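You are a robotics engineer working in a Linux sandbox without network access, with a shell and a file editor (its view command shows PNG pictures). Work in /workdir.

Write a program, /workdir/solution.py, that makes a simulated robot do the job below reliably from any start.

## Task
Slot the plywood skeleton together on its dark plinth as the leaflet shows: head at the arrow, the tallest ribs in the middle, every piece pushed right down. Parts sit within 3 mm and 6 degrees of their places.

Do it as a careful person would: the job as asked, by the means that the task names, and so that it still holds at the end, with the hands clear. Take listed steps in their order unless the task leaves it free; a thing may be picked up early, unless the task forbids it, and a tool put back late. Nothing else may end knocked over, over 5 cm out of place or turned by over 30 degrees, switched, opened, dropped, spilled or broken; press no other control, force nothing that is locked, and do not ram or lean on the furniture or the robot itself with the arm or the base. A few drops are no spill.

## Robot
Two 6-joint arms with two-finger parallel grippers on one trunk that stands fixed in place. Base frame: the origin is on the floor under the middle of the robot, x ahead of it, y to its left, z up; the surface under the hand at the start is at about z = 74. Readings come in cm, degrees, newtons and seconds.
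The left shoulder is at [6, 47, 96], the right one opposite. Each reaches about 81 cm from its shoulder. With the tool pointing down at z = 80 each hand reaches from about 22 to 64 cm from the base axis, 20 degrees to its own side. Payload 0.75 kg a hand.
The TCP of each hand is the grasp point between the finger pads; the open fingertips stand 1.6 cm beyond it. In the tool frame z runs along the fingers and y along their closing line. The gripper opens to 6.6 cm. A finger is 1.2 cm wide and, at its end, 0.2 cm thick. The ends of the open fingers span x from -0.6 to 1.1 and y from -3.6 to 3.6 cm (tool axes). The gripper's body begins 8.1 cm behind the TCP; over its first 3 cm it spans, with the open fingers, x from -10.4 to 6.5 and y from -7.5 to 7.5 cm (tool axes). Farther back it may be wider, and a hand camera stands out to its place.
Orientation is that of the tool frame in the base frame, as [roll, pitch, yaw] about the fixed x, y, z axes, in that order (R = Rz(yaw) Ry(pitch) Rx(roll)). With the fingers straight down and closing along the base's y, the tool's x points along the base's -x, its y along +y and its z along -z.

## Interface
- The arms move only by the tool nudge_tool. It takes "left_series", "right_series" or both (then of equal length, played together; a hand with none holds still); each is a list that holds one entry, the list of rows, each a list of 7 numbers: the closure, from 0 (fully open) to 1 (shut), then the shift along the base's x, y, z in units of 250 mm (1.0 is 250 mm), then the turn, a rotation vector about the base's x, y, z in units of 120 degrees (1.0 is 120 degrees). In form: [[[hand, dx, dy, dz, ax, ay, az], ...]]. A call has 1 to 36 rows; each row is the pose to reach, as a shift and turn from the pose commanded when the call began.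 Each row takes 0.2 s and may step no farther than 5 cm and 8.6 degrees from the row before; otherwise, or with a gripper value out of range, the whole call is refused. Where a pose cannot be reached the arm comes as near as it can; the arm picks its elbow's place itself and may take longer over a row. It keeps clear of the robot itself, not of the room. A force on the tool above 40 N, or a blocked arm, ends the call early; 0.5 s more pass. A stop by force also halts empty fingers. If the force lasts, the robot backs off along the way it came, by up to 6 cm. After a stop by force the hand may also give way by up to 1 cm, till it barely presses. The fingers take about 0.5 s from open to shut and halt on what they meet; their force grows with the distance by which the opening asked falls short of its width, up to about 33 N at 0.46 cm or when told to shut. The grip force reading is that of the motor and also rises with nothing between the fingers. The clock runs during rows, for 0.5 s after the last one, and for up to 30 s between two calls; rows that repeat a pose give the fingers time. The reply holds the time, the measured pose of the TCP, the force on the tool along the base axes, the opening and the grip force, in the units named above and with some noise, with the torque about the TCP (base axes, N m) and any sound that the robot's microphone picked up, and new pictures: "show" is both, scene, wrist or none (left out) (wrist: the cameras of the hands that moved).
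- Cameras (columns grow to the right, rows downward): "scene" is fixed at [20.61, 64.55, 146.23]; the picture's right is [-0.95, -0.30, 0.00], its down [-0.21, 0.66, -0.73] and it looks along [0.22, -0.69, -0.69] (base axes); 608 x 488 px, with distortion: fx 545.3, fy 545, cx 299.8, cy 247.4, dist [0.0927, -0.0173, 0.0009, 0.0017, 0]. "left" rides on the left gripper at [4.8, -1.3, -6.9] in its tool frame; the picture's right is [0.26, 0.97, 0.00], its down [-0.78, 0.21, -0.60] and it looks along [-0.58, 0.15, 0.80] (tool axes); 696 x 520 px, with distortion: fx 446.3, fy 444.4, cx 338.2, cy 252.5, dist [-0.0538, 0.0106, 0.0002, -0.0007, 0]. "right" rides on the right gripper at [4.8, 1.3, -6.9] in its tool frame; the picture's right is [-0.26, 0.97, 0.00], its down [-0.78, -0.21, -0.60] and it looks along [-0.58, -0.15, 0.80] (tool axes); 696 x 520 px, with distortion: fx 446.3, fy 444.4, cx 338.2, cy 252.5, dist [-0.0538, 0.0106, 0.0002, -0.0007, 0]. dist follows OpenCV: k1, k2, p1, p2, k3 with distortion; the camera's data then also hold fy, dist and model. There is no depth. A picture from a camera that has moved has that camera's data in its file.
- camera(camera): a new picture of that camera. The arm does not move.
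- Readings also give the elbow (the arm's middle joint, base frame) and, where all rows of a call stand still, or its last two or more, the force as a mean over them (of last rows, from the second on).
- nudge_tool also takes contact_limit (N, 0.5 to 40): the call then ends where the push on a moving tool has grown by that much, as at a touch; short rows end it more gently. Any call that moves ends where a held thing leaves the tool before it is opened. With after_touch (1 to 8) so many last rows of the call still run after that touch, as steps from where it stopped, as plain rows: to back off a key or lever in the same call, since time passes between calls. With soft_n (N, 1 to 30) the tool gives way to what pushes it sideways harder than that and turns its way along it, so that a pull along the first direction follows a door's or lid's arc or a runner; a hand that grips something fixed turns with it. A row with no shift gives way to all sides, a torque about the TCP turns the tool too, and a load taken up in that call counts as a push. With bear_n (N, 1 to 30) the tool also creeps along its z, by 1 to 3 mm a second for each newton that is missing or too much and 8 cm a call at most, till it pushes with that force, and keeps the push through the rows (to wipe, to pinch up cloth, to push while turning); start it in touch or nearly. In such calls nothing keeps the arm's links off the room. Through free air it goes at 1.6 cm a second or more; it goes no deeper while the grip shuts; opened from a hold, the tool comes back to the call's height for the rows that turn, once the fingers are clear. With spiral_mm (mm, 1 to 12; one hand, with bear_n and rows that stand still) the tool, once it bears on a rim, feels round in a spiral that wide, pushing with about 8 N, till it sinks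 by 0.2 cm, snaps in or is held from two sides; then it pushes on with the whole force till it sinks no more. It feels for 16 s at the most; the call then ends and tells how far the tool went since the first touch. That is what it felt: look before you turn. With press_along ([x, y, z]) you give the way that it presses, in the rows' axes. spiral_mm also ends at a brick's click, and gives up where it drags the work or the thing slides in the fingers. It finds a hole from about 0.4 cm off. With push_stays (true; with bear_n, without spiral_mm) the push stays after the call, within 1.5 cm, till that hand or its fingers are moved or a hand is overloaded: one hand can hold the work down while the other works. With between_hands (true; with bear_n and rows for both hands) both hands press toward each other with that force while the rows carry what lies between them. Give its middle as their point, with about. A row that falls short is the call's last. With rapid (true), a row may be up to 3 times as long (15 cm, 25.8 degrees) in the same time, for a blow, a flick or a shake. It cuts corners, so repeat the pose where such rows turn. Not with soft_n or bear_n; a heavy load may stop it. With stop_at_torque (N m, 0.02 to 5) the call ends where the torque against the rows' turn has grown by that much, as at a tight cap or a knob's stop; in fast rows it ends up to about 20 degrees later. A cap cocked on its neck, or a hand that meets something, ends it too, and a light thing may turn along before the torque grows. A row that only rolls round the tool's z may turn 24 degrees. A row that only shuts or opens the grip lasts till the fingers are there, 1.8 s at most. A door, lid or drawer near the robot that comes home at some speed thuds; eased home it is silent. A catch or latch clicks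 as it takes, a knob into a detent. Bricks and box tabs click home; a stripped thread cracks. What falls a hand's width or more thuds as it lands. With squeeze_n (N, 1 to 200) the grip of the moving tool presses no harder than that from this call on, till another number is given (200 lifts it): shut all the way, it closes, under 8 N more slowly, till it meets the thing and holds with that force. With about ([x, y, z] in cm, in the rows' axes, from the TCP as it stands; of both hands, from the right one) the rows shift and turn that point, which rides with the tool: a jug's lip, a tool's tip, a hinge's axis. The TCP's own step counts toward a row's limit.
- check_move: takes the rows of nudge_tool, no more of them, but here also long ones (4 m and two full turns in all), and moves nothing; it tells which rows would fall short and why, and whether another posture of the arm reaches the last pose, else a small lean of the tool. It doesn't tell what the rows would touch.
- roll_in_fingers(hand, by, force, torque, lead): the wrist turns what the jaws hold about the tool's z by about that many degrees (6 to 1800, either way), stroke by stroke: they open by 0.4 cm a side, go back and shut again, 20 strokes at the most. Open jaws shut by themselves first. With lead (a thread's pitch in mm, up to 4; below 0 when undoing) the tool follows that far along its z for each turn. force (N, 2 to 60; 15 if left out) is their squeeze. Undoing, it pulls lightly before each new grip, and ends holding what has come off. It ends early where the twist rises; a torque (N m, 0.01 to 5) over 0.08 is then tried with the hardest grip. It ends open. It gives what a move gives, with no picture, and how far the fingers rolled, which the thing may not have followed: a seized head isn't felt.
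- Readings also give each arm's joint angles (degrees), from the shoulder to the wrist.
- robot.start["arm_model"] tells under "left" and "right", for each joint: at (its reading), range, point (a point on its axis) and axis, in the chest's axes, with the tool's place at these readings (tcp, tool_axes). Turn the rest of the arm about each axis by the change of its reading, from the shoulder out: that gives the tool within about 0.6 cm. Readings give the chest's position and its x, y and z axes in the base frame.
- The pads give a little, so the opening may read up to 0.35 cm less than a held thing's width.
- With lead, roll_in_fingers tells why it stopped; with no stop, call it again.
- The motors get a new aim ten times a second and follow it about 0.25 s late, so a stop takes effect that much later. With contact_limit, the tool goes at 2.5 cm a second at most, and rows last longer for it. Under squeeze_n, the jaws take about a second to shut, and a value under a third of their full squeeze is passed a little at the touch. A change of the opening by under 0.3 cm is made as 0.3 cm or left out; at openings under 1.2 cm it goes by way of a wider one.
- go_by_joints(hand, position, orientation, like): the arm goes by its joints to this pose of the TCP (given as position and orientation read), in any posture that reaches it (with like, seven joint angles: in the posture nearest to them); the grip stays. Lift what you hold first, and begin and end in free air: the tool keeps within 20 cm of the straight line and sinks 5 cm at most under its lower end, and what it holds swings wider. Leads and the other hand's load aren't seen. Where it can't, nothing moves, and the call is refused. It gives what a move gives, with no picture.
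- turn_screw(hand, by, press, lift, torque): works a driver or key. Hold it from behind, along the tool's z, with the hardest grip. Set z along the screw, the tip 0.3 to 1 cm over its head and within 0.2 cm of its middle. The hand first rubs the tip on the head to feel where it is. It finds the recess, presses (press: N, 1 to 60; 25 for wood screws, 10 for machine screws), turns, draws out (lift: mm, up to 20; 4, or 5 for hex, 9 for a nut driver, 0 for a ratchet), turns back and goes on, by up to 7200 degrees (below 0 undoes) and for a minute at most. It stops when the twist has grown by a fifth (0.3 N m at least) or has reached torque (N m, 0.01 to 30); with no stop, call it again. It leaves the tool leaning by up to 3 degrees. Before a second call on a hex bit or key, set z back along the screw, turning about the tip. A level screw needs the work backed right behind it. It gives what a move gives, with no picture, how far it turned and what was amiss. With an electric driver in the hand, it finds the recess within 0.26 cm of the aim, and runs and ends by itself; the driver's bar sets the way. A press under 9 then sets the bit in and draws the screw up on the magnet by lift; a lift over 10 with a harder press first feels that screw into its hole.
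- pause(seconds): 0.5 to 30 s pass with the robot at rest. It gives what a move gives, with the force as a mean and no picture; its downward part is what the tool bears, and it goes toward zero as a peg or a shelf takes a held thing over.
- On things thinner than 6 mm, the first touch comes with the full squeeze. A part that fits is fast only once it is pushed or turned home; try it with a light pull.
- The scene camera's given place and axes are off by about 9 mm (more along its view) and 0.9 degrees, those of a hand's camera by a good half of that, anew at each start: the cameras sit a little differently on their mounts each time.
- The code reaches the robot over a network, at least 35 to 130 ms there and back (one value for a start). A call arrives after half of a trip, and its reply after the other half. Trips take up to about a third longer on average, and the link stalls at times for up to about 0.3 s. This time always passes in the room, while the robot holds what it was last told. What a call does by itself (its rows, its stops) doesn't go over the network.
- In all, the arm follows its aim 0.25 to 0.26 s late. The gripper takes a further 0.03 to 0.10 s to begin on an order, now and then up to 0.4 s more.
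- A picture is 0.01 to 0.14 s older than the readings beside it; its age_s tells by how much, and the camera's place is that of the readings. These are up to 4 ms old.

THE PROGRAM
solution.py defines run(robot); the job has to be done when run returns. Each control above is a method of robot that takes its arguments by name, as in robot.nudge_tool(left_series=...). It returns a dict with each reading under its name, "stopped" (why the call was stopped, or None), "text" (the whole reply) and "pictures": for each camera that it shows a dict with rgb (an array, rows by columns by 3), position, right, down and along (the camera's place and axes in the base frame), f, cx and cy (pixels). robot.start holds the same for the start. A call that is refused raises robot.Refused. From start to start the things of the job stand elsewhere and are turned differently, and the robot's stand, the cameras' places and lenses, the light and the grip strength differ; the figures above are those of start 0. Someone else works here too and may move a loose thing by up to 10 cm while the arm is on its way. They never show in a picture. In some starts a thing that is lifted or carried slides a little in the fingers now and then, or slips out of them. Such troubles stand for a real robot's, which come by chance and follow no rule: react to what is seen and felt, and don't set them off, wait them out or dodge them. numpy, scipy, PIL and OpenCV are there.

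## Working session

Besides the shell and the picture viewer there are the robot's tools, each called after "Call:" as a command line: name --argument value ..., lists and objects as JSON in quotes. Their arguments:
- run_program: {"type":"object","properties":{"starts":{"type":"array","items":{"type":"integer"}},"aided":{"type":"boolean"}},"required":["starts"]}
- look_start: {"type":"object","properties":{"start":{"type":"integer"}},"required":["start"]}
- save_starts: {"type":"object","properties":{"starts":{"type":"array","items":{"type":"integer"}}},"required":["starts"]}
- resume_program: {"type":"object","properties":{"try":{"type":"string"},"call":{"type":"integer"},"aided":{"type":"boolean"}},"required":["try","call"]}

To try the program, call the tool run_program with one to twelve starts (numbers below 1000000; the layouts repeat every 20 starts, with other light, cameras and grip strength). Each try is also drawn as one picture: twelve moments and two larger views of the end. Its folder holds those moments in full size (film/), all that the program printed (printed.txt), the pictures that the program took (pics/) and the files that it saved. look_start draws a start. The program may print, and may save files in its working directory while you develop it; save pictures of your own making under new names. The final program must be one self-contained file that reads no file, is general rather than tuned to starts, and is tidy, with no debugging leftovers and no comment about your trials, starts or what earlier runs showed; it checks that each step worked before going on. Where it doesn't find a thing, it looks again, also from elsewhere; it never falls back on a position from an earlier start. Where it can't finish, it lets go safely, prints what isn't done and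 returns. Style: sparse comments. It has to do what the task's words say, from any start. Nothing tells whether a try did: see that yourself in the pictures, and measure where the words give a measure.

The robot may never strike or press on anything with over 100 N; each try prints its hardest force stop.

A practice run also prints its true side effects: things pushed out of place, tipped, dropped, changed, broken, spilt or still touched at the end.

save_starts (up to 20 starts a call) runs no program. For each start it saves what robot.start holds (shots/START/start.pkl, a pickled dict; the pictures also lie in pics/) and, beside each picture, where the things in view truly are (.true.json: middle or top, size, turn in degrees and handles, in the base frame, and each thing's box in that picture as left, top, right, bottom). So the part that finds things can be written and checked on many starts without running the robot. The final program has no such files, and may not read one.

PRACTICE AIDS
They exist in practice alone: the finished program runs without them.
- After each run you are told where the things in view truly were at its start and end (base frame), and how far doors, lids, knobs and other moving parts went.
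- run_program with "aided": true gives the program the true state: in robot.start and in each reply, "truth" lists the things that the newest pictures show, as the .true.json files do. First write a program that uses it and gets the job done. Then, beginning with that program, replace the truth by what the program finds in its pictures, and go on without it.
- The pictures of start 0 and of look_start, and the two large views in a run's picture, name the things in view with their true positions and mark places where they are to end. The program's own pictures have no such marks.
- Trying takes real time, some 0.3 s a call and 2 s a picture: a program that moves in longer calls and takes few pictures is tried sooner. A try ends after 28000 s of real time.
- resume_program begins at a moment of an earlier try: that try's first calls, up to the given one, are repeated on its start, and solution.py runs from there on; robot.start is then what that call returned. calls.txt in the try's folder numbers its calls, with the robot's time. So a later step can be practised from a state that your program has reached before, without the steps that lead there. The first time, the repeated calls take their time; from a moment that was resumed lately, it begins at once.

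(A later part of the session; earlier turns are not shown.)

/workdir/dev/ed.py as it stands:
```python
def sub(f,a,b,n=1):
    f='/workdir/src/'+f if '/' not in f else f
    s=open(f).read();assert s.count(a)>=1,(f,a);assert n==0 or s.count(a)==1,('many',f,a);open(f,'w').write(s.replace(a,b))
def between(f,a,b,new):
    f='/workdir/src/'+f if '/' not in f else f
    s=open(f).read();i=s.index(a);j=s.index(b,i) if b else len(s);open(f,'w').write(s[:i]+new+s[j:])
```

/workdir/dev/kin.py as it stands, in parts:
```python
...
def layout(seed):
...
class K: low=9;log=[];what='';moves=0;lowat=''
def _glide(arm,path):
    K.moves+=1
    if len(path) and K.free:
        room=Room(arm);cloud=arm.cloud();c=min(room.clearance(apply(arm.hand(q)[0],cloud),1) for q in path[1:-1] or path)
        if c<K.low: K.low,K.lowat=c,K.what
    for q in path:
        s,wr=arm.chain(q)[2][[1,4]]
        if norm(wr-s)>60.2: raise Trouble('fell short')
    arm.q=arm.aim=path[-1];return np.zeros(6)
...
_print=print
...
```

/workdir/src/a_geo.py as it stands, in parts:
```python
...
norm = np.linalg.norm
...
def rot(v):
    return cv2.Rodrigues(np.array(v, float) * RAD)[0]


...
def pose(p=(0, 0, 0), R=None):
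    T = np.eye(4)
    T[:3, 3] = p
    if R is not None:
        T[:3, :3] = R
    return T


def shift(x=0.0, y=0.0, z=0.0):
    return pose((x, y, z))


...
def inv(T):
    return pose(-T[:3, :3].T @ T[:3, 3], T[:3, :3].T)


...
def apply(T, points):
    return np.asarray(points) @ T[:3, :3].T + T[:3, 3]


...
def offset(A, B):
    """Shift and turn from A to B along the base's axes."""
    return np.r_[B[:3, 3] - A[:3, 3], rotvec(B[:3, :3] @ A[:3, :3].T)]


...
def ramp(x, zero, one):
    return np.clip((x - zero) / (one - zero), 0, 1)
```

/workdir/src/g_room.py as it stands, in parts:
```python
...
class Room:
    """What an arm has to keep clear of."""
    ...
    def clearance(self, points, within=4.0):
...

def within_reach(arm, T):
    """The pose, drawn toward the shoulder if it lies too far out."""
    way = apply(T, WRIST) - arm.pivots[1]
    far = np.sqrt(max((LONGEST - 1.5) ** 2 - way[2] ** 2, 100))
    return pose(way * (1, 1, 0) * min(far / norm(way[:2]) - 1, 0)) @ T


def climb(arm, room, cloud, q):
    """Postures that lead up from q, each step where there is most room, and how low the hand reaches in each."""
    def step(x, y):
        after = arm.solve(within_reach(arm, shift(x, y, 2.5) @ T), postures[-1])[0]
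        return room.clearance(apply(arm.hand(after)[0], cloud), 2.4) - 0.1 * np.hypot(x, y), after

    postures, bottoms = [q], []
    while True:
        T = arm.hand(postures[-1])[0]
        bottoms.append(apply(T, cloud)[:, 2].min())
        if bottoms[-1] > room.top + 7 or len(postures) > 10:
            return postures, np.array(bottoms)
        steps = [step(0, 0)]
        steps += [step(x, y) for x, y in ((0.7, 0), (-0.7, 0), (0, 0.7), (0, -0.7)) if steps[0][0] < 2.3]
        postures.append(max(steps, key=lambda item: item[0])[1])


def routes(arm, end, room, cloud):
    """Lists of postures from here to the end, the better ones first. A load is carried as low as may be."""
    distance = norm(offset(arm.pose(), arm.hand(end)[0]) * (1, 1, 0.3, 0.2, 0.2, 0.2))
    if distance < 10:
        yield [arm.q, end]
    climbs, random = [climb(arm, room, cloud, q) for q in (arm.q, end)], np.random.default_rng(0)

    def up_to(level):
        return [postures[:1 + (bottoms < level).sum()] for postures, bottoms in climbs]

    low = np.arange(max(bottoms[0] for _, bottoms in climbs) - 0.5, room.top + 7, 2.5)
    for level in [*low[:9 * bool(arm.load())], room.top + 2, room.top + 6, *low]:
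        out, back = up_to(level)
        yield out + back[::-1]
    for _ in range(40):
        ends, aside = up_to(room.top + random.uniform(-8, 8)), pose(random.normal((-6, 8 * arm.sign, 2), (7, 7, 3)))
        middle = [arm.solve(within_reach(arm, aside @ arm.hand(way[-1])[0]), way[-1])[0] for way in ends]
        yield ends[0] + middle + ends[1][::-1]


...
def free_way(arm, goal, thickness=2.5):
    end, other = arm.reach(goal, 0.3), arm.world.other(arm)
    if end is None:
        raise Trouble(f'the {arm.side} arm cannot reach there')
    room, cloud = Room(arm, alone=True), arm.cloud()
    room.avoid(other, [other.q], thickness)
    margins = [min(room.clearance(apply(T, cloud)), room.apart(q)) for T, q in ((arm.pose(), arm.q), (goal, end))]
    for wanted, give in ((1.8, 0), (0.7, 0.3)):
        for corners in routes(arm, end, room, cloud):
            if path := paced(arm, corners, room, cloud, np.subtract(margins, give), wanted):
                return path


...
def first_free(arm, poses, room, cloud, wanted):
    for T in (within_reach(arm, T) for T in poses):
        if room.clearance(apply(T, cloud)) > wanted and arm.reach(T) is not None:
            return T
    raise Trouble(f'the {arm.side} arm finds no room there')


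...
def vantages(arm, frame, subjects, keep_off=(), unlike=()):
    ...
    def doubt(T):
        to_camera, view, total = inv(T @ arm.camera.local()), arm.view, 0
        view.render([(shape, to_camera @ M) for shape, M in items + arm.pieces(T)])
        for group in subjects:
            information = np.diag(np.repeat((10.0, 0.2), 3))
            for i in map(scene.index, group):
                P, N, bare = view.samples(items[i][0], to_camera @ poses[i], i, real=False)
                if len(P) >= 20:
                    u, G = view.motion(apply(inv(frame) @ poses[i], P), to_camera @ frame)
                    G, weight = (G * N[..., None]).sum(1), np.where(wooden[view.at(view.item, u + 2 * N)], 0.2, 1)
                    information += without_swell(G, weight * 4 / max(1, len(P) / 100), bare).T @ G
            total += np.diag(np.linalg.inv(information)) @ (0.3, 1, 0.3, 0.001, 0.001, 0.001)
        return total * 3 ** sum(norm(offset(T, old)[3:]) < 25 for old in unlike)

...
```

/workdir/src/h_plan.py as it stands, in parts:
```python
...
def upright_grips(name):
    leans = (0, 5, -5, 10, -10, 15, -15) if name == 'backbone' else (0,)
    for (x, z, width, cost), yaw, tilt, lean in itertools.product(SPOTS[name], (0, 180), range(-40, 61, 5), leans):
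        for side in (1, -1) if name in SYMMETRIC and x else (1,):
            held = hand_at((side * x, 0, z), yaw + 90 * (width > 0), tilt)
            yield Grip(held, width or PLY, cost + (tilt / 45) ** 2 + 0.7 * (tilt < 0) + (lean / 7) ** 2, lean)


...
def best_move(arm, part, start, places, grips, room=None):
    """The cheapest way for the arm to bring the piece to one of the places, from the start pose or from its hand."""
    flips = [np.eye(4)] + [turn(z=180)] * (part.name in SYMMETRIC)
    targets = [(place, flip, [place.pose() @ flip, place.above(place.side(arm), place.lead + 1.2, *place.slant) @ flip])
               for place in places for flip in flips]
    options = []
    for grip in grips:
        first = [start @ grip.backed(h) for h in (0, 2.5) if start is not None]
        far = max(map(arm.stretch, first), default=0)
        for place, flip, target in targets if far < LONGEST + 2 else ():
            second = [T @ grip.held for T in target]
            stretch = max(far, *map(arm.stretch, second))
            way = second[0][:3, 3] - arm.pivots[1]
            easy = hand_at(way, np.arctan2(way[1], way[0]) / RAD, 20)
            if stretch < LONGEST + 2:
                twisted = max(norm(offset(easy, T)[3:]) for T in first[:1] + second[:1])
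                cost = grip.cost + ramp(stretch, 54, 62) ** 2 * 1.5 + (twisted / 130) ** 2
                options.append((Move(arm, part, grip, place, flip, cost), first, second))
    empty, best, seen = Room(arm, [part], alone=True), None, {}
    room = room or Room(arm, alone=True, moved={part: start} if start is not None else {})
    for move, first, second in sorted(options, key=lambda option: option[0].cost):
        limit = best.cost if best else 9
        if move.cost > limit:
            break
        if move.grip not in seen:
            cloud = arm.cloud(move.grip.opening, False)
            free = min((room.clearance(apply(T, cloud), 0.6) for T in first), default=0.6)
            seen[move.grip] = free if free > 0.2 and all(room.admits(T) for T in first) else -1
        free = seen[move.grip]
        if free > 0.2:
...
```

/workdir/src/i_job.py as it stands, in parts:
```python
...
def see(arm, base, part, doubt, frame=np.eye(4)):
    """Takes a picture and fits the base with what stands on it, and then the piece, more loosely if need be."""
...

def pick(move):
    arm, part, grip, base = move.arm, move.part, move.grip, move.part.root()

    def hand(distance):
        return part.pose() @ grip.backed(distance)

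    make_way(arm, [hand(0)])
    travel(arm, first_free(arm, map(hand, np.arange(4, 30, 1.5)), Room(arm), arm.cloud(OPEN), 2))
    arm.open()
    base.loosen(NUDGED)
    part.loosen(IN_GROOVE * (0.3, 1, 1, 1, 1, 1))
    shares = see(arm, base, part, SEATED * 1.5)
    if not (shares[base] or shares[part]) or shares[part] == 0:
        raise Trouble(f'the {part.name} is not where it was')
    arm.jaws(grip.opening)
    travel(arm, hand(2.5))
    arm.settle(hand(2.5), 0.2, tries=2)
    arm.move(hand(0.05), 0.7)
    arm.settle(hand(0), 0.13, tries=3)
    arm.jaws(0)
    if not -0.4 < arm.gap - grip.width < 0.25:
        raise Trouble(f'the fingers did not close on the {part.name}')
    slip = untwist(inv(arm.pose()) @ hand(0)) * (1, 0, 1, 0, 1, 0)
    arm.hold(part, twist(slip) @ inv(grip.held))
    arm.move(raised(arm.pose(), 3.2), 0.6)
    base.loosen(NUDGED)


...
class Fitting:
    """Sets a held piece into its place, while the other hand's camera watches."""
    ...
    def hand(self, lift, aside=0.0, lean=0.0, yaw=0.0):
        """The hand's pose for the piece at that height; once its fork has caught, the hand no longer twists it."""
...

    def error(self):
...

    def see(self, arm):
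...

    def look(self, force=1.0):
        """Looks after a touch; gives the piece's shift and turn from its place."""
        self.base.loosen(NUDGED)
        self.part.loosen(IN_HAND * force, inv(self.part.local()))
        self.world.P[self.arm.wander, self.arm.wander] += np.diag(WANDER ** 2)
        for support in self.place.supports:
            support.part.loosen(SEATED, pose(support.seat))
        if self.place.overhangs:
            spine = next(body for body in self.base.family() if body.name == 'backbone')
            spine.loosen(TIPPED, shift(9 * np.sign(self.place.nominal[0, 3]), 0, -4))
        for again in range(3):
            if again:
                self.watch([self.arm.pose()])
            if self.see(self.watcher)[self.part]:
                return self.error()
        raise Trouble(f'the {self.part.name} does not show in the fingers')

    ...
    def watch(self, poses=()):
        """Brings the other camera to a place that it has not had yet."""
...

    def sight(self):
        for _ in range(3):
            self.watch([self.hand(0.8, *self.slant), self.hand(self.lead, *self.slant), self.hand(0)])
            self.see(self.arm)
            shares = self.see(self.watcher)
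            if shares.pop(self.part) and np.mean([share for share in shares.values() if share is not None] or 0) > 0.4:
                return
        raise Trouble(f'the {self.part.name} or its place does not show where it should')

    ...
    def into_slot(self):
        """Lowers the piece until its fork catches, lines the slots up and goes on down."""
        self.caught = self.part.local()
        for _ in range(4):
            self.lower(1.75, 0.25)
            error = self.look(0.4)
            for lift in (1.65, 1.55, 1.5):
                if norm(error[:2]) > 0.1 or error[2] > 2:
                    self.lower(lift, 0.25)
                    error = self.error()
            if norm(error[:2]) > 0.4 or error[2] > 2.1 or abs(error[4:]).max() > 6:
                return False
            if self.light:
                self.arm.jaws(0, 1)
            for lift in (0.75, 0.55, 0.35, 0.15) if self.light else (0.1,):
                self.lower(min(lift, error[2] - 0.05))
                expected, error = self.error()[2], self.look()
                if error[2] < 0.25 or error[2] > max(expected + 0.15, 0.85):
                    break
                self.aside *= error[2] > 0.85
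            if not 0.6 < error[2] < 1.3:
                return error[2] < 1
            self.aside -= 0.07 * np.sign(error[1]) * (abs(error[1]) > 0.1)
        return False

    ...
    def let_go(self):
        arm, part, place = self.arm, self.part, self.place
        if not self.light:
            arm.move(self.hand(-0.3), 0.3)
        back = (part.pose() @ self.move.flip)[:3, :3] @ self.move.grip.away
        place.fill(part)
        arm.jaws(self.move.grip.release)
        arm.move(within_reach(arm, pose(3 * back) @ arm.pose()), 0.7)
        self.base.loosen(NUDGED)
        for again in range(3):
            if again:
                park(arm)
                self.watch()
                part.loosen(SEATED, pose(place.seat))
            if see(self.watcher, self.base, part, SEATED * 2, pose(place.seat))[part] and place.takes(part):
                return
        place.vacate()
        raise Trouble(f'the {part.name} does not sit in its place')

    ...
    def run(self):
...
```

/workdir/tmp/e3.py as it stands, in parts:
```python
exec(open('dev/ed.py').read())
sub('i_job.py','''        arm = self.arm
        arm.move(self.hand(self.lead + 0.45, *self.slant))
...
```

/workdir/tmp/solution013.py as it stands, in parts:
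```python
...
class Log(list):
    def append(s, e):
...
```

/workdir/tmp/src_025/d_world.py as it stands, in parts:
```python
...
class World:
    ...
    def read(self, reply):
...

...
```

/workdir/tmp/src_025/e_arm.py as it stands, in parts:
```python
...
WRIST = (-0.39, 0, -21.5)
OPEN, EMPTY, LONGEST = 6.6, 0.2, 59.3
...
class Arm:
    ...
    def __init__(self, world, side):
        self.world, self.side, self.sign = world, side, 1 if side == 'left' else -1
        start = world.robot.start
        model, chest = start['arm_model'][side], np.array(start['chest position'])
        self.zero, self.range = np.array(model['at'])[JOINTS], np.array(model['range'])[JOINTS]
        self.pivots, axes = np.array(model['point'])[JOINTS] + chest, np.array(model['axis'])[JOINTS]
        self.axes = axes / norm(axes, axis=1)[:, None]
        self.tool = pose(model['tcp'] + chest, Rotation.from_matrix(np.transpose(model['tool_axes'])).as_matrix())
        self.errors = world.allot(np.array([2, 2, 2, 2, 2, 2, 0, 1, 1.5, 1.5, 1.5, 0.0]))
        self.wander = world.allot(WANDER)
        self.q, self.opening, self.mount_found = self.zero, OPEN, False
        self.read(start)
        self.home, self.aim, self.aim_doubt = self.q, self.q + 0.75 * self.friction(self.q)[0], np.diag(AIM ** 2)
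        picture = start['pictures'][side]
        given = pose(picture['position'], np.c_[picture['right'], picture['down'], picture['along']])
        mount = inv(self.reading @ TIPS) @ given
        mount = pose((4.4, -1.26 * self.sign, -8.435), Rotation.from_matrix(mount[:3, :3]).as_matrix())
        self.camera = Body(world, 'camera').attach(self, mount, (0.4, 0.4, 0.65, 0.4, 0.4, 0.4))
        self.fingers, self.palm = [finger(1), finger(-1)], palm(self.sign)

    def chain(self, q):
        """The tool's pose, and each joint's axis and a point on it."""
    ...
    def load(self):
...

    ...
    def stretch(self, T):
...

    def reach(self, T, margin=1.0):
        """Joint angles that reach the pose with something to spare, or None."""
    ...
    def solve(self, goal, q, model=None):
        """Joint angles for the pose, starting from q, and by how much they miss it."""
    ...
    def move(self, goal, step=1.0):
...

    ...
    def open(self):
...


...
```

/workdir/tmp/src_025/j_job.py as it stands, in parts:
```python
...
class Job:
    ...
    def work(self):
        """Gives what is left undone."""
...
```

```bash
cd /workdir && mkdir -p tmp/src_031 && cp src/*.py tmp/src_031/ && cat > tmp/e1.py <<'EOF'
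exec(open('dev/ed.py').read())
between('src/g_room.py','def climb(','def routes(','''def climb(arm, room, cloud, q, start):
    """Postures that lead up from q, at first by steps of `start`, each where there is most room; and the least room."""
    def step(x, y):
        way = shift(x, y) @ pose(start if len(postures) < 4 else (0, 0, 2.5))
        after = arm.solve(within_reach(arm, way @ T), postures[-1])[0]
        return room.clearance(apply(arm.hand(after)[0], cloud), 2.4) - 0.1 * np.hypot(x, y), after

    postures, least = [q], 2.4
    while apply(T := arm.hand(postures[-1])[0], cloud)[:, 2].min() < room.top + 7 and len(postures) < 12 and least > -0.3:
        steps = [step(0, 0)]
        steps += [step(x, y) for x, y in ((0.7, 0), (-0.7, 0), (0, 0.7), (0, -0.7)) if steps[0][0] < 2.3]
        free, after = max(steps, key=lambda item: item[0])
        postures, least = postures + [after], min(least, free)
    return least, postures


def way_up(arm, room, cloud, q):
    """The climb from q, aslant if there is no room straight up, and how low the hand reaches in each posture."""
    climbs = [climb(arm, room, cloud, q, (0, 0, 2.5))]
    if climbs[0][0] < min(0.7, room.clearance(apply(arm.hand(q)[0], cloud))):
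        climbs += [climb(arm, room, cloud, q, rot((0, 0, yaw)) @ (2, 0, 1.3)) for yaw in range(0, 360, 30)]
    postures = max(climbs, key=lambda item: item[0])[1]
    return postures, np.array([apply(arm.hand(q)[0], cloud)[:, 2].min() for q in postures])


''')
sub('src/g_room.py','''def routes(arm, end, room, cloud):
    """Lists of postures from here to the end, the better ones first. A load is carried as low as may be."""
    distance = norm(offset(arm.pose(), arm.hand(end)[0]) * (1, 1, 0.3, 0.2, 0.2, 0.2))
    if distance < 10:
        yield [arm.q, end]
    climbs, random = [climb(arm,''','''def routes(arm, end, room, cloud):
    """Lists of postures from here to the end, the better ones first. A load is carried as low as may be."""
    distance = norm(offset(arm.pose(), arm.hand(end)[0]) * (1, 1, 0.3, 0.2, 0.2, 0.2))
    if distance < 10:
        yield [arm.q, end]
    climbs, random = [way_up(arm,''')
sub('src/g_room.py','''    for T in (within_reach(arm, T) for T in poses):
''','''    for T in (T if arm.stretch(T) < LONGEST + 2.5 and arm.reach(T) is not None else within_reach(arm, T) for T in poses):
''')
EOF
cat dev/ed.py; python tmp/e1.py; cat tmp/k1.txt | tail -4; (OMP_NUM_THREADS=1 python dev/kin.py 10 30 50 70 90 110 11 31 51 > tmp/k1.txt 2>&1 &); OMP_NUM_THREADS=1 python dev/kin.py 17 77 97 9 29 49 4 24 44; sleep 15; cat tmp/k1.txt
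```

```text
def sub(f,a,b,n=1):
    f='/workdir/src/'+f if '/' not in f else f
    s=open(f).read();assert s.count(a)>=1,(f,a);assert n==0 or s.count(a)==1,('many',f,a);open(f,'w').write(s.replace(a,b))
def between(f,a,b,new):
    f='/workdir/src/'+f if '/' not in f else f
    s=open(f).read();i=s.index(a);j=s.index(b,i) if b else len(s);open(f,'w').write(s[:i]+new+s[j:])
30 30s ok picks 20 low 0.65 pair of legs Lf(0.0,4.2)t25=0.6 
    !! Trouble: the right arm finds no free way. @ tall rib Re(0.0,7.1)t15=1.2 <build/run/arrive/travel/travel>
    
50 26s ok picks 21 low 0.52 pair of legs Lf(0.0,4.2)t25=0.8 
17 25s ok picks 18 low 0.65 pair of legs Rf(0.0,4.2)t20=0.5 
77 28s ok picks 18 low 0.65 pair of legs Rf(0.0,4.2)t25=0.8 
97 24s ok picks 18 low 0.65 pair of legs Rf(0.0,4.2)t25=0.6 
9 26s ok picks 19 low 0.65 pair of legs Rf(0.0,4.2)t20=0.5 
29 27s ok picks 18 low 0.65 pair of legs Rf(0.0,4.2)t20=0.5 
49 24s ok picks 18 low 0.58 tallest rib Re(0.0,8.9)t5=0.2 
4 1s FAIL picks 0 low 9.00 tallest rib Re(0.0,8.9)t5=0.2 
    !! Trouble: fell short. @ stock <_stock/look_round/look_from/park/_glide>
     
    !! Trouble: fell short. @ stock <_stock/look_round/look_from/park/_glide>
     
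    !! Trouble: fell short. @ stock <_stock/look_round/look_from/park/_glide>
     
    !! Trouble while leaving: fell short. @ stock <<lambda>/park/_glide>
    
24 1s FAIL picks 0 low 9.00 tallest rib Re(0.0,8.9)t5=0.2 
    !! Trouble: fell short. @ stock <_stock/look_round/look_from/park/_glide>
     
    !! Trouble: fell short. @ stock <_stock/look_round/look_from/park/_glide>
     
    !! Trouble: fell short. @ stock <_stock/look_round/look_from/park/_glide>
     
    !! Trouble while leaving: fell short. @ stock <<lambda>/park/_glide>
    
44 1s FAIL picks 0 low 9.00 tallest rib Re(0.0,8.9)t5=0.2 
    !! Trouble: fell short. @ stock <_stock/look_round/look_from/park/_glide>
     
    !! Trouble: fell short. @ stock <_stock/look_round/look_from/park/_glide>
     
    !! Trouble: fell short. @ stock <_stock/look_round/look_from/park/_glide>
     
    !! Trouble while leaving: fell short. @ stock <<lambda>/park/_glide>
    
10 34s ok picks 20 low 0.61 tallest rib Re(0.0,8.9)t20=0.4 
    !! Trouble: the right arm finds no free way. @ short rib Re(0.0,6.4)t20=1.6 <build/run/arrive/travel/travel>
    
30 26s ok picks 19 low 0.63 short rib Re(0.0,6.4)t10=0.2 
50 26s ok picks 21 low 0.65 pair of legs Lf(0.0,4.2)t25=0.8 
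70 27s ok picks 20 low 0.65 pair of legs Lf(0.0,4.2)t25=0.6 
90 31s ok picks 20 low 0.53 short rib Re(0.0,6.4)t10=0.2 
    !! Trouble: the right arm finds no free way. @ short rib Re(0.0,6.4)t20=1.7 <build/run/hover/travel/travel>
    
110 24s ok picks 20 low 0.65 pair of legs Lf(0.0,4.2)t25=0.8 
```

```bash
cd /workdir && cat > tmp/d1.py <<'EOF'
import sys;sys.argv=['x'];__name__='k'
exec(open('/workdir/dev/kin.py').read())
job=layout(4);w=job.world
for a in w.arms:
    s,wr=a.chain(a.q)[2][[1,4]];_print(a.side,a.pose()[:3,3],norm(wr-s),a.q)
job=layout(10);w=job.world
_fw=free_way
def free_way(arm,goal,th=2.5):
    r=_fw(arm,goal,th)
    if r is None and th<2 and arm.load():
        room,cloud=Room(arm,alone=True),arm.cloud();end=arm.reach(goal,.3)
        _print(K.what,'stretch',arm.stretch(goal),'goal',goal[:3,3],'here',arm.pose()[:3,3],'margin',room.clearance(apply(goal,cloud)))
        for st in [(0,0,2.5)]+[rot((0,0,y))@(2,0,1.3) for y in range(0,360,30)]:
            l,P=climb(arm,room,cloud,end,st);_print(np.round(st,1),'%.2f'%l,[round(room.clearance(apply(arm.hand(q)[0],cloud)),2) for q in P])
        P,b=way_up(arm,room,cloud,end)
        for a,c in zip(P,P[1:5]): _print(arm.hand(a)[0][:3,3],[round(room.clearance(apply(arm.hand(q)[0],cloud)),2) for q in np.linspace(a,c,7)])
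        raise SystemExit
    return r
job.work()
EOF
python tmp/d1.py 2>&1 | sed 's/np.float64//g'
```

```text
left [42.98 40.26 99.7 ] 44.70558942866946 [11.45  1.45 96.13  0.11 82.95 11.3 ]
right [ 28.94  -2.19 106.49] 60.585521930837515 [ 63.54  47.06  12.45   0.05 121.18  63.42]
short rib Re(0.0,6.4)t20=1.6 stretch 59.041434851990005 goal [49.24 -1.32 88.75] here [ 34.4  -34.89  84.15] margin 1.1349979776031482
[0.  0.  2.5] 0.33 [(1.13), (0.63), (0.4), (1.42), (2.71), 4.0, 4.0, 4.0]
[2.  0.  1.3] 0.03 [(1.13), (0.1), (0.53), (0.41), (0.67), (1.59), (3.35), 4.0, 4.0]
[1.7 1.  1.3] 0.09 [(1.13), (0.59), (0.39), (0.16), (0.22), (1.18), (3.44), 4.0, 4.0]
[1.  1.7 1.3] 0.93 [(1.13), (1.0), (1.65), (2.05), (2.47), (3.83), 4.0, 4.0, 4.0]
[0.  2.  1.3] 1.03 [(1.13), (1.03), (2.45), (3.4), (3.49), 4.0, 4.0, 4.0, 4.0]
[-1.   1.7  1.3] 1.08 [(1.13), (1.08), (2.74), 4.0, 4.0, 4.0, 4.0, 4.0, 4.0]
[-1.7  1.   1.3] 1.08 [(1.13), (1.08), (2.74), 4.0, 4.0, 4.0, 4.0, 4.0, 4.0]
[-2.   0.   1.3] 1.02 [(1.13), (1.02), (2.06), (3.21), (3.59), 4.0, 4.0, 4.0, 4.0]
[-1.7 -1.   1.3] 0.64 [(1.13), (1.0), (0.71), (2.36), (2.81), (3.37), 4.0, 4.0, 4.0]
[-1.  -1.7  1.3] 0.40 [(1.13), (0.47), (0.66), (0.56), (0.56), (1.2), (3.42), 4.0, 4.0]
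[-0.  -2.   1.3] 0.25 [(1.13), (0.32), (0.38), (0.37), (0.85), (2.12), (3.89), 4.0, 4.0]
[ 1.  -1.7  1.3] 0.19 [(1.13), (0.19), (0.53), (0.54), (0.54), (1.79), 4.0, 4.0, 4.0]
[ 1.7 -1.   1.3] 0.20 [(1.13), (0.27), (0.41), (0.45), (0.68), (1.91), 4.0, 4.0, 4.0]
[49.24 -1.32 88.75] [(1.13), (1.19), (0.9), (0.67), (0.7), (0.89), (1.08)]
[46.78 -1.03 90.05] [(1.08), (1.25), (1.49), (1.79), (2.11), (2.45), (2.74)]
[45.04 -0.03 91.35] [(2.74), (2.98), (3.24), (3.51), (3.79), 4.0, 4.0]
[43.31  0.97 92.65] [4.0, 4.0, 4.0, 4.0, 4.0, 4.0, 4.0]
```

```bash
cd /workdir && cat > tmp/e1.py <<'EOF'
exec(open('dev/ed.py').read())
between('src/g_room.py','def climb(','def way_up(','''def climb(arm, room, cloud, q, start):
    """The least room on a way up from q, and its postures. It sets out by steps of `start` and swerves for room."""
    def step(x, y):
        way = shift(x, y) @ pose(start if len(postures) < 4 else (0, 0, 2.5))
        after = arm.solve(within_reach(arm, way @ T), postures[-1])[0]
        free = [room.clearance(apply(arm.hand(q)[0], cloud), 2.4) for q in ((postures[-1] + after) / 2, after)]
        return min(free[0] + 0.2 * free[1], 1.2 * free[1]) - 0.1 * np.hypot(x, y), min(free), after

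    postures, least = [q], 2.4
    while apply(T := arm.hand(postures[-1])[0], cloud)[:, 2].min() < room.top + 7 and len(postures) < 12 and least > -0.3:
        steps = [step(0, 0)]
        steps += [step(x, y) for x, y in ((0.7, 0), (-0.7, 0), (0, 0.7), (0, -0.7)) if steps[0][1] < 2.3]
        _, free, after = max(steps, key=lambda item: item[0])
        postures, least = postures + [after], min(least, free)
    return least, postures


''')
sub('src/g_room.py',"if climbs[0][0] < min(0.7, room","if climbs[0][0] < min(0.8, room")
sub('dev/kin.py',"if norm(wr-s)>60.2:","if norm(wr-s)>max(60.2,d0):")
sub('dev/kin.py',"    for q in path:\n","    s,wr=arm.chain(arm.q)[2][[1,4]];d0=norm(wr-s)\n    for q in path:\n")
EOF
python tmp/e1.py; cat > dev/kk.sh <<'EOF'
#!/bin/sh
# kk.sh from to : kinematic dry runs on two processors
cd /workdir; export OMP_NUM_THREADS=1
python dev/kin.py $(seq $1 2 $2) > tmp/k1.txt 2>&1 &
python dev/kin.py $(seq $(($1+1)) 2 $2) > tmp/k2.txt 2>&1; wait
cat tmp/k1.txt tmp/k2.txt | grep -v '^ *$'
EOF
chmod +x dev/kk.sh; (OMP_NUM_THREADS=1 python dev/kin.py 10 90 30 130 150 170 > tmp/k1.txt 2>&1 &); OMP_NUM_THREADS=1 python dev/kin.py 4 24 44 11 31 51; sleep 15; cat tmp/k1.txt
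```

```text
4 44s ok picks 19 low 0.65 pair of legs Lf(0.0,4.2)t20=0.5 
24 39s ok picks 19 low 0.66 pair of legs Lf(0.0,4.2)t20=0.5 
44 26s ok picks 17 low 0.58 tallest rib Le(0.0,8.9)t5=0.2 
11 35s ok picks 19 low 0.57 short rib Re(0.0,6.4)t10=0.3 
31 29s ok picks 19 low 0.64 pair of legs Rf(0.0,4.2)t25=0.6 
51 26s ok picks 18 low 0.66 pair of legs Rf(0.0,4.2)t15=0.3 
10 46s ok picks 19 low 0.40 shortest rib Rf(1.5,3.6)t25=1.9 
90 40s ok picks 20 low 0.47 short rib Re(0.0,6.4)t10=0.2 
    !! Trouble: the right arm finds no free way. @ short rib Re(0.0,6.4)t20=1.7 <build/run/hover/travel/travel>
    
30 25s ok picks 19 low 0.54 short rib Re(0.0,6.4)t10=0.2 
130 27s ok picks 19 low 0.64 pair of legs Rf(0.0,4.2)t30=0.9 
150 26s ok picks 19 low 0.33 short rib Re(0.0,6.4)t10=0.2 
170 27s ok picks 21 low 0.65 pair of legs Lf(0.0,4.2)t20=0.4 
31 38s ok picks 19 low 0.64 pair of legs Rf(0.0,4.2)t25=0.6 
51 47s ok picks 18 low 0.66 pair of legs Rf(0.0,4.2)t15=0.3 
```

```bash
cd /workdir && sed -i 's/job=layout(10)/job=layout(90)/' tmp/d1.py && python tmp/d1.py 2>&1 | sed 's/np.float64//g' | tail -n +3
```

```text
short rib Re(0.0,6.4)t20=1.7 stretch 59.34818213257545 goal [48.94 -0.63 88.45] here [45.61 -3.71 97.75] margin 1.0010102741742606
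[0.  0.  2.5] 0.21 [(1.0), (0.44), (0.23), (1.32), (2.97), 4.0, 4.0, 4.0]
[2.  0.  1.3] -0.12 [(1.0), (0.32), (0.3), (0.67), (0.58), (1.14), (3.12), 4.0, 4.0]
[1.7 1.  1.3] -0.08 [(1.0), (0.37), (0.17), (-0.06), (0.4), (0.93), (3.37), 4.0, 4.0]
[1.  1.7 1.3] 0.70 [(1.0), (0.7), (1.16), (1.56), (2.01), (3.42), 4.0, 4.0, 4.0]
[0.  2.  1.3] 0.69 [(1.0), (0.7), (1.96), (2.92), (3.04), 4.0, 4.0, 4.0, 4.0]
[-1.   1.7  1.3] 0.51 [(1.0), (0.8), (2.86), 4.0, 4.0, 4.0, 4.0, 4.0, 4.0]
[-1.7  1.   1.3] 0.51 [(1.0), (0.8), (2.97), 4.0, 4.0, 4.0, 4.0, 4.0, 4.0]
[-2.   0.   1.3] 0.70 [(1.0), (0.7), (1.58), (3.3), (3.61), 4.0, 4.0, 4.0, 4.0]
[-1.7 -1.   1.3] 0.62 [(1.0), (0.7), (0.62), (2.62), (3.0), (3.47), 4.0, 4.0, 4.0]
[-1.  -1.7  1.3] -0.01 [(1.0), (0.28), (0.49), (0.0), (0.7), (1.28), (3.5), 4.0, 4.0]
[-0.  -2.   1.3] -0.00 [(1.0), (0.3), (0.41), (0.4), (0.99), (2.19), (3.8), 4.0, 4.0]
[ 1.  -1.7  1.3] -0.01 [(1.0), (0.3), (0.12), (0.31), (0.2), (1.42), (3.29), 4.0, 4.0]
[ 1.7 -1.   1.3] -0.17 [(1.0), (0.36), (0.34), (0.28), (0.6), (1.53), (3.84), 4.0, 4.0]
[48.94 -0.63 88.45] [(1.0), (0.93), (0.89), (0.8), (0.58), (0.54), (0.7)]
[47.17 -1.51 89.75] [(0.7), (0.79), (0.86), (0.94), (1.01), (1.09), (1.16)]
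[46.21 -1.01 91.05] [(1.16), (1.22), (1.29), (1.35), (1.42), (1.48), (1.56)]
[45.24 -0.57 92.35] [(1.56), (1.55), (1.59), (1.64), (1.76), (1.86), (2.01)]
```

```bash
cd /workdir && cat > tmp/e1.py <<'EOF'
exec(open('dev/ed.py').read())
sub('g_room.py','''def within_reach(arm, T):
    """The pose, drawn toward the shoulder if it lies too far out."""
    way = apply(T, WRIST) - arm.pivots[1]
    far = np.sqrt(max((LONGEST - 1.5) ** 2 - way[2] ** 2, 100))''','''def within_reach(arm, T, allowed=0.0):
    """The pose, drawn toward the shoulder if it lies too far out."""
    way = apply(T, WRIST) - arm.pivots[1]
    far = np.sqrt(max(max(LONGEST - 1.5, allowed) ** 2 - way[2] ** 2, 100))''')
sub('g_room.py',"within_reach(arm, way @ T), postures[-1])","within_reach(arm, way @ T, arm.stretch(T)), postures[-1])")
sub('g_room.py',"((1.8, 0), (0.7, 0.3))","((1.8, 0), (0.65, 0.3))")
sub('i_job.py',"arm.move(within_reach(arm, pose(3 * back) @ arm.pose()), 0.7)","arm.move(within_reach(arm, pose(3 * back) @ arm.pose(), arm.stretch(arm.pose())), 0.7)")
sub('e_arm.py',"self.q, self.opening, self.mount_found = self.zero, OPEN, False","self.q, self.opening, self.mount_found, self.failed = self.zero, OPEN, False, []")
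sub('h_plan.py','''        far = max(map(arm.stretch, first), default=0)
''','''        far = max(map(arm.stretch, first), default=0)
        grudge = sum(0.3 + 0.7 * (norm(offset(old.grip.held, grip.held) * np.repeat((1, 0.08), 3)) < 1)
                     for old in arm.failed[-5:] if old.part.name == part.name)
''')
sub('h_plan.py',"cost = grip.cost + ramp(stretch","cost = grip.cost + grudge + ramp(stretch")
sub('j_job.py','''                pick(move)
                Fitting(move).run()

    def inspect''','''                move.arm.failed.append(move)
                pick(move)
                Fitting(move).run()
                move.arm.failed.remove(move)

    def inspect''')
# looks
sub('i_job.py','''        for again in range(3):
            if again:
                self.watch([self.arm.pose()])
            if self.see(self.watcher)[self.part]:''','''        self.see(self.arm)
        for again in range(3):
            if again:
                self.watch([self.arm.pose()])
            if self.see(self.watcher)[self.part]:''')
sub('i_job.py','''                if norm(error[:2]) > 0.1 or error[2] > 2:
''','''                if (norm(error[:2]) > 0.1 or error[2] > 2) and abs(error[4:]).max() < 6:
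''')
sub('g_room.py','''            total += np.diag(np.linalg.inv(information)) @ (0.3, 1, 0.3, 0.001, 0.001, 0.001)
        return total * 3 ** sum(norm(offset(T, old)[3:]) < 25 for old in unlike)''','''            total += np.diag(np.linalg.inv(information)) @ (0.4, 1, 0.4, 0.001, 0.001, 0.001)
        eye = inv(to_camera @ frame)[:3, 3]
        edge_on = ramp(abs(eye[1]) / norm(eye), 0.3, 0.12)
        return total * (1 + 2 * edge_on) * 3 ** sum(norm(offset(T, old)[3:]) < 25 for old in unlike)''')
EOF
python tmp/e1.py; timeout 570 dev/kk.sh 80 115 | cut -c1-200
```

```text
80 27s ok picks 19 low 0.30 backbone Rf(2.0,2.0)t30l5=1.7 
82 34s ok picks 21 low 0.65 pair of legs Lf(0.0,4.2)t20=0.5 
84 24s ok picks 17 low 0.66 pair of legs Lf(0.0,4.2)t15=0.2 
86 31s ok picks 19 low 0.16 short rib Re(0.0,6.4)t15=0.3 
88 35s ok picks 19 low 0.66 pair of legs Rf(0.0,4.2)t15=0.3 
90 27s ok picks 19 low 0.47 short rib Re(0.0,6.4)t10=0.2 
92 28s ok picks 19 low 0.64 stock 
94 27s ok picks 20 low 0.65 pair of legs Lf(0.0,4.2)t20=0.3 
96 26s ok picks 18 low 0.67 pair of legs Lf(0.0,4.2)t10=0.2 
98 27s ok picks 18 low 0.66 pair of legs Rf(0.0,4.2)t15=0.3 
100 30s ok picks 19 low 0.59 short rib Re(0.0,6.4)t10=0.2 
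102 14s FAIL picks 3 low 0.65 pair of legs Lf(0.0,4.2)t25=0.9 
    !! Trouble: no arm can bring the backbone to its place. @ pair of legs Lf(0.0,4.2)t25=0.9 <build/plan>
    !! Trouble: no arm can bring the backbone to its place. @ stock <build/plan>
    !! Trouble: no arm can bring the backbone to its place. @ stock <build/plan>
104 30s ok picks 19 low 0.64 pair of legs Lf(0.0,4.2)t25=0.6 
106 28s ok picks 19 low 0.35 short rib Re(0.0,6.4)t15=0.4 
108 30s ok picks 18 low 0.67 pair of legs Rf(0.0,4.2)t10=0.3 
110 25s ok picks 20 low 0.65 pair of legs Lf(0.0,4.2)t25=0.8 
112 49s ok picks 19 low 0.54 tallest rib Le(0.0,8.9)t20=0.3 
114 36s ok picks 20 low 0.65 pair of legs Lf(0.0,4.2)t20=0.4 
81 36s ok picks 20 low 0.66 pair of legs Rf(0.0,4.2)t15=0.3 
83 29s ok picks 18 low 0.69 tall rib Re(0.0,7.1)t20=0.3 
85 30s ok picks 20 low 0.68 pair of legs Lf(0.0,4.2)t5=0.3 
87 25s ok picks 18 low 0.65 pair of legs Lf(0.0,4.2)t20=0.5 
89 27s ok picks 19 low 0.65 pair of legs Rf(0.0,4.2)t20=0.5 
91 32s ok picks 20 low 0.67 pair of legs Rf(0.0,4.2)t10=0.2 
93 24s ok picks 18 low 0.62 tallest rib Le(0.0,8.9)t25=0.6 
95 27s ok picks 19 low 0.65 pair of legs Rf(0.0,4.2)t35=1.3 
97 26s ok picks 18 low 0.65 pair of legs Rf(0.0,4.2)t25=0.6 
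99 28s ok picks 19 low 0.40 neck crosspiece Lf(1.5,1.2)t0=0.7 
101 31s ok picks 19 low 0.65 short rib Re(0.0,6.4)t10=0.2 
103 27s ok picks 19 low 0.10 stock 
105 28s ok picks 19 low 0.68 pair of legs Lf(0.0,4.2)t5=0.3 
107 38s ok picks 19 low 0.67 pair of legs Rf(0.0,4.2)t10=0.3 
109 29s ok picks 19 low 0.65 pair of legs Rf(0.0,4.2)t25=0.7 
111 27s ok picks 18 low 0.66 pair of legs Rf(0.0,4.2)t15=0.3 
113 27s ok picks 18 low 0.66 pair of legs Rf(0.0,4.2)t15=0.4 
115 31s ok picks 20 low 0.65 pair of legs Lf(0.0,4.2)t20=0.5 
```

```bash
cd /workdir && cat > tmp/e1.py <<'EOF'
exec(open('dev/ed.py').read())
sub('h_plan.py',"leans = (0, 5, -5, 10, -10, 15, -15) if name == 'backbone' else (0,)","leans = range(-25, 26, 5) if name == 'backbone' else (0,)")
sub('h_plan.py',"limit = best.cost if best else 9","limit = best.cost if best else 16")
EOF
python tmp/e1.py; (OMP_NUM_THREADS=1 V=1 python dev/kin.py 102 > tmp/k1.txt 2>&1 &); OMP_NUM_THREADS=1 V=1 python dev/kin.py 2; sleep 10; cat tmp/k1.txt
dev/mk.sh
```

```text
2 32s ok picks 19 low 0.43 tallest rib Re(0.0,8.9)t30=0.9 Rf(0.0,4.2)t10=0.1 Lf(0.0,4.2)t25=0.8 Rf(4.0,2.0)t30l15=6.8 Re(0.0,8.9)t30=0.9 Le(0.0,8.9)t45=1.6 Re(0.0,7.1)t25=0.7 Rf(1.5,3.6)t30=2.2 Re(0.0,6.4)t25=0.6 Rf(1.5,3.6)t40=2.4 Rf(1.5,3.6)t25=1.8 Lf(1.5,3.6)t30=2.0 Rf(0.0,3.1)t0=0.8 Lf(0.0,3.1)t5=0.2 Rf(0.0,3.1)t0=1.6 Rf(1.5,1.2)t0=0.7 Lf(1.5,1.2)t10=1.0 Lf(1.3,2.0)t10=0.8 Rf(1.3,2.0)t0=0.2 Lf(1.3,2.0)t20=1.1
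102 20s FAIL picks 3 low 0.65 pair of legs Lf(0.0,4.2)t25=0.9 Rf(0.0,4.2)t20=0.3 Rf(0.0,4.2)t0=0.2 Lf(0.0,4.2)t25=0.9 
    !! Trouble: no arm can bring the backbone to its place. @ pair of legs Lf(0.0,4.2)t25=0.9 <build/plan>
     
    !! Trouble: no arm can bring the backbone to its place. @ stock <build/plan>
     
    !! Trouble: no arm can bring the backbone to its place. @ stock <build/plan>
    
```

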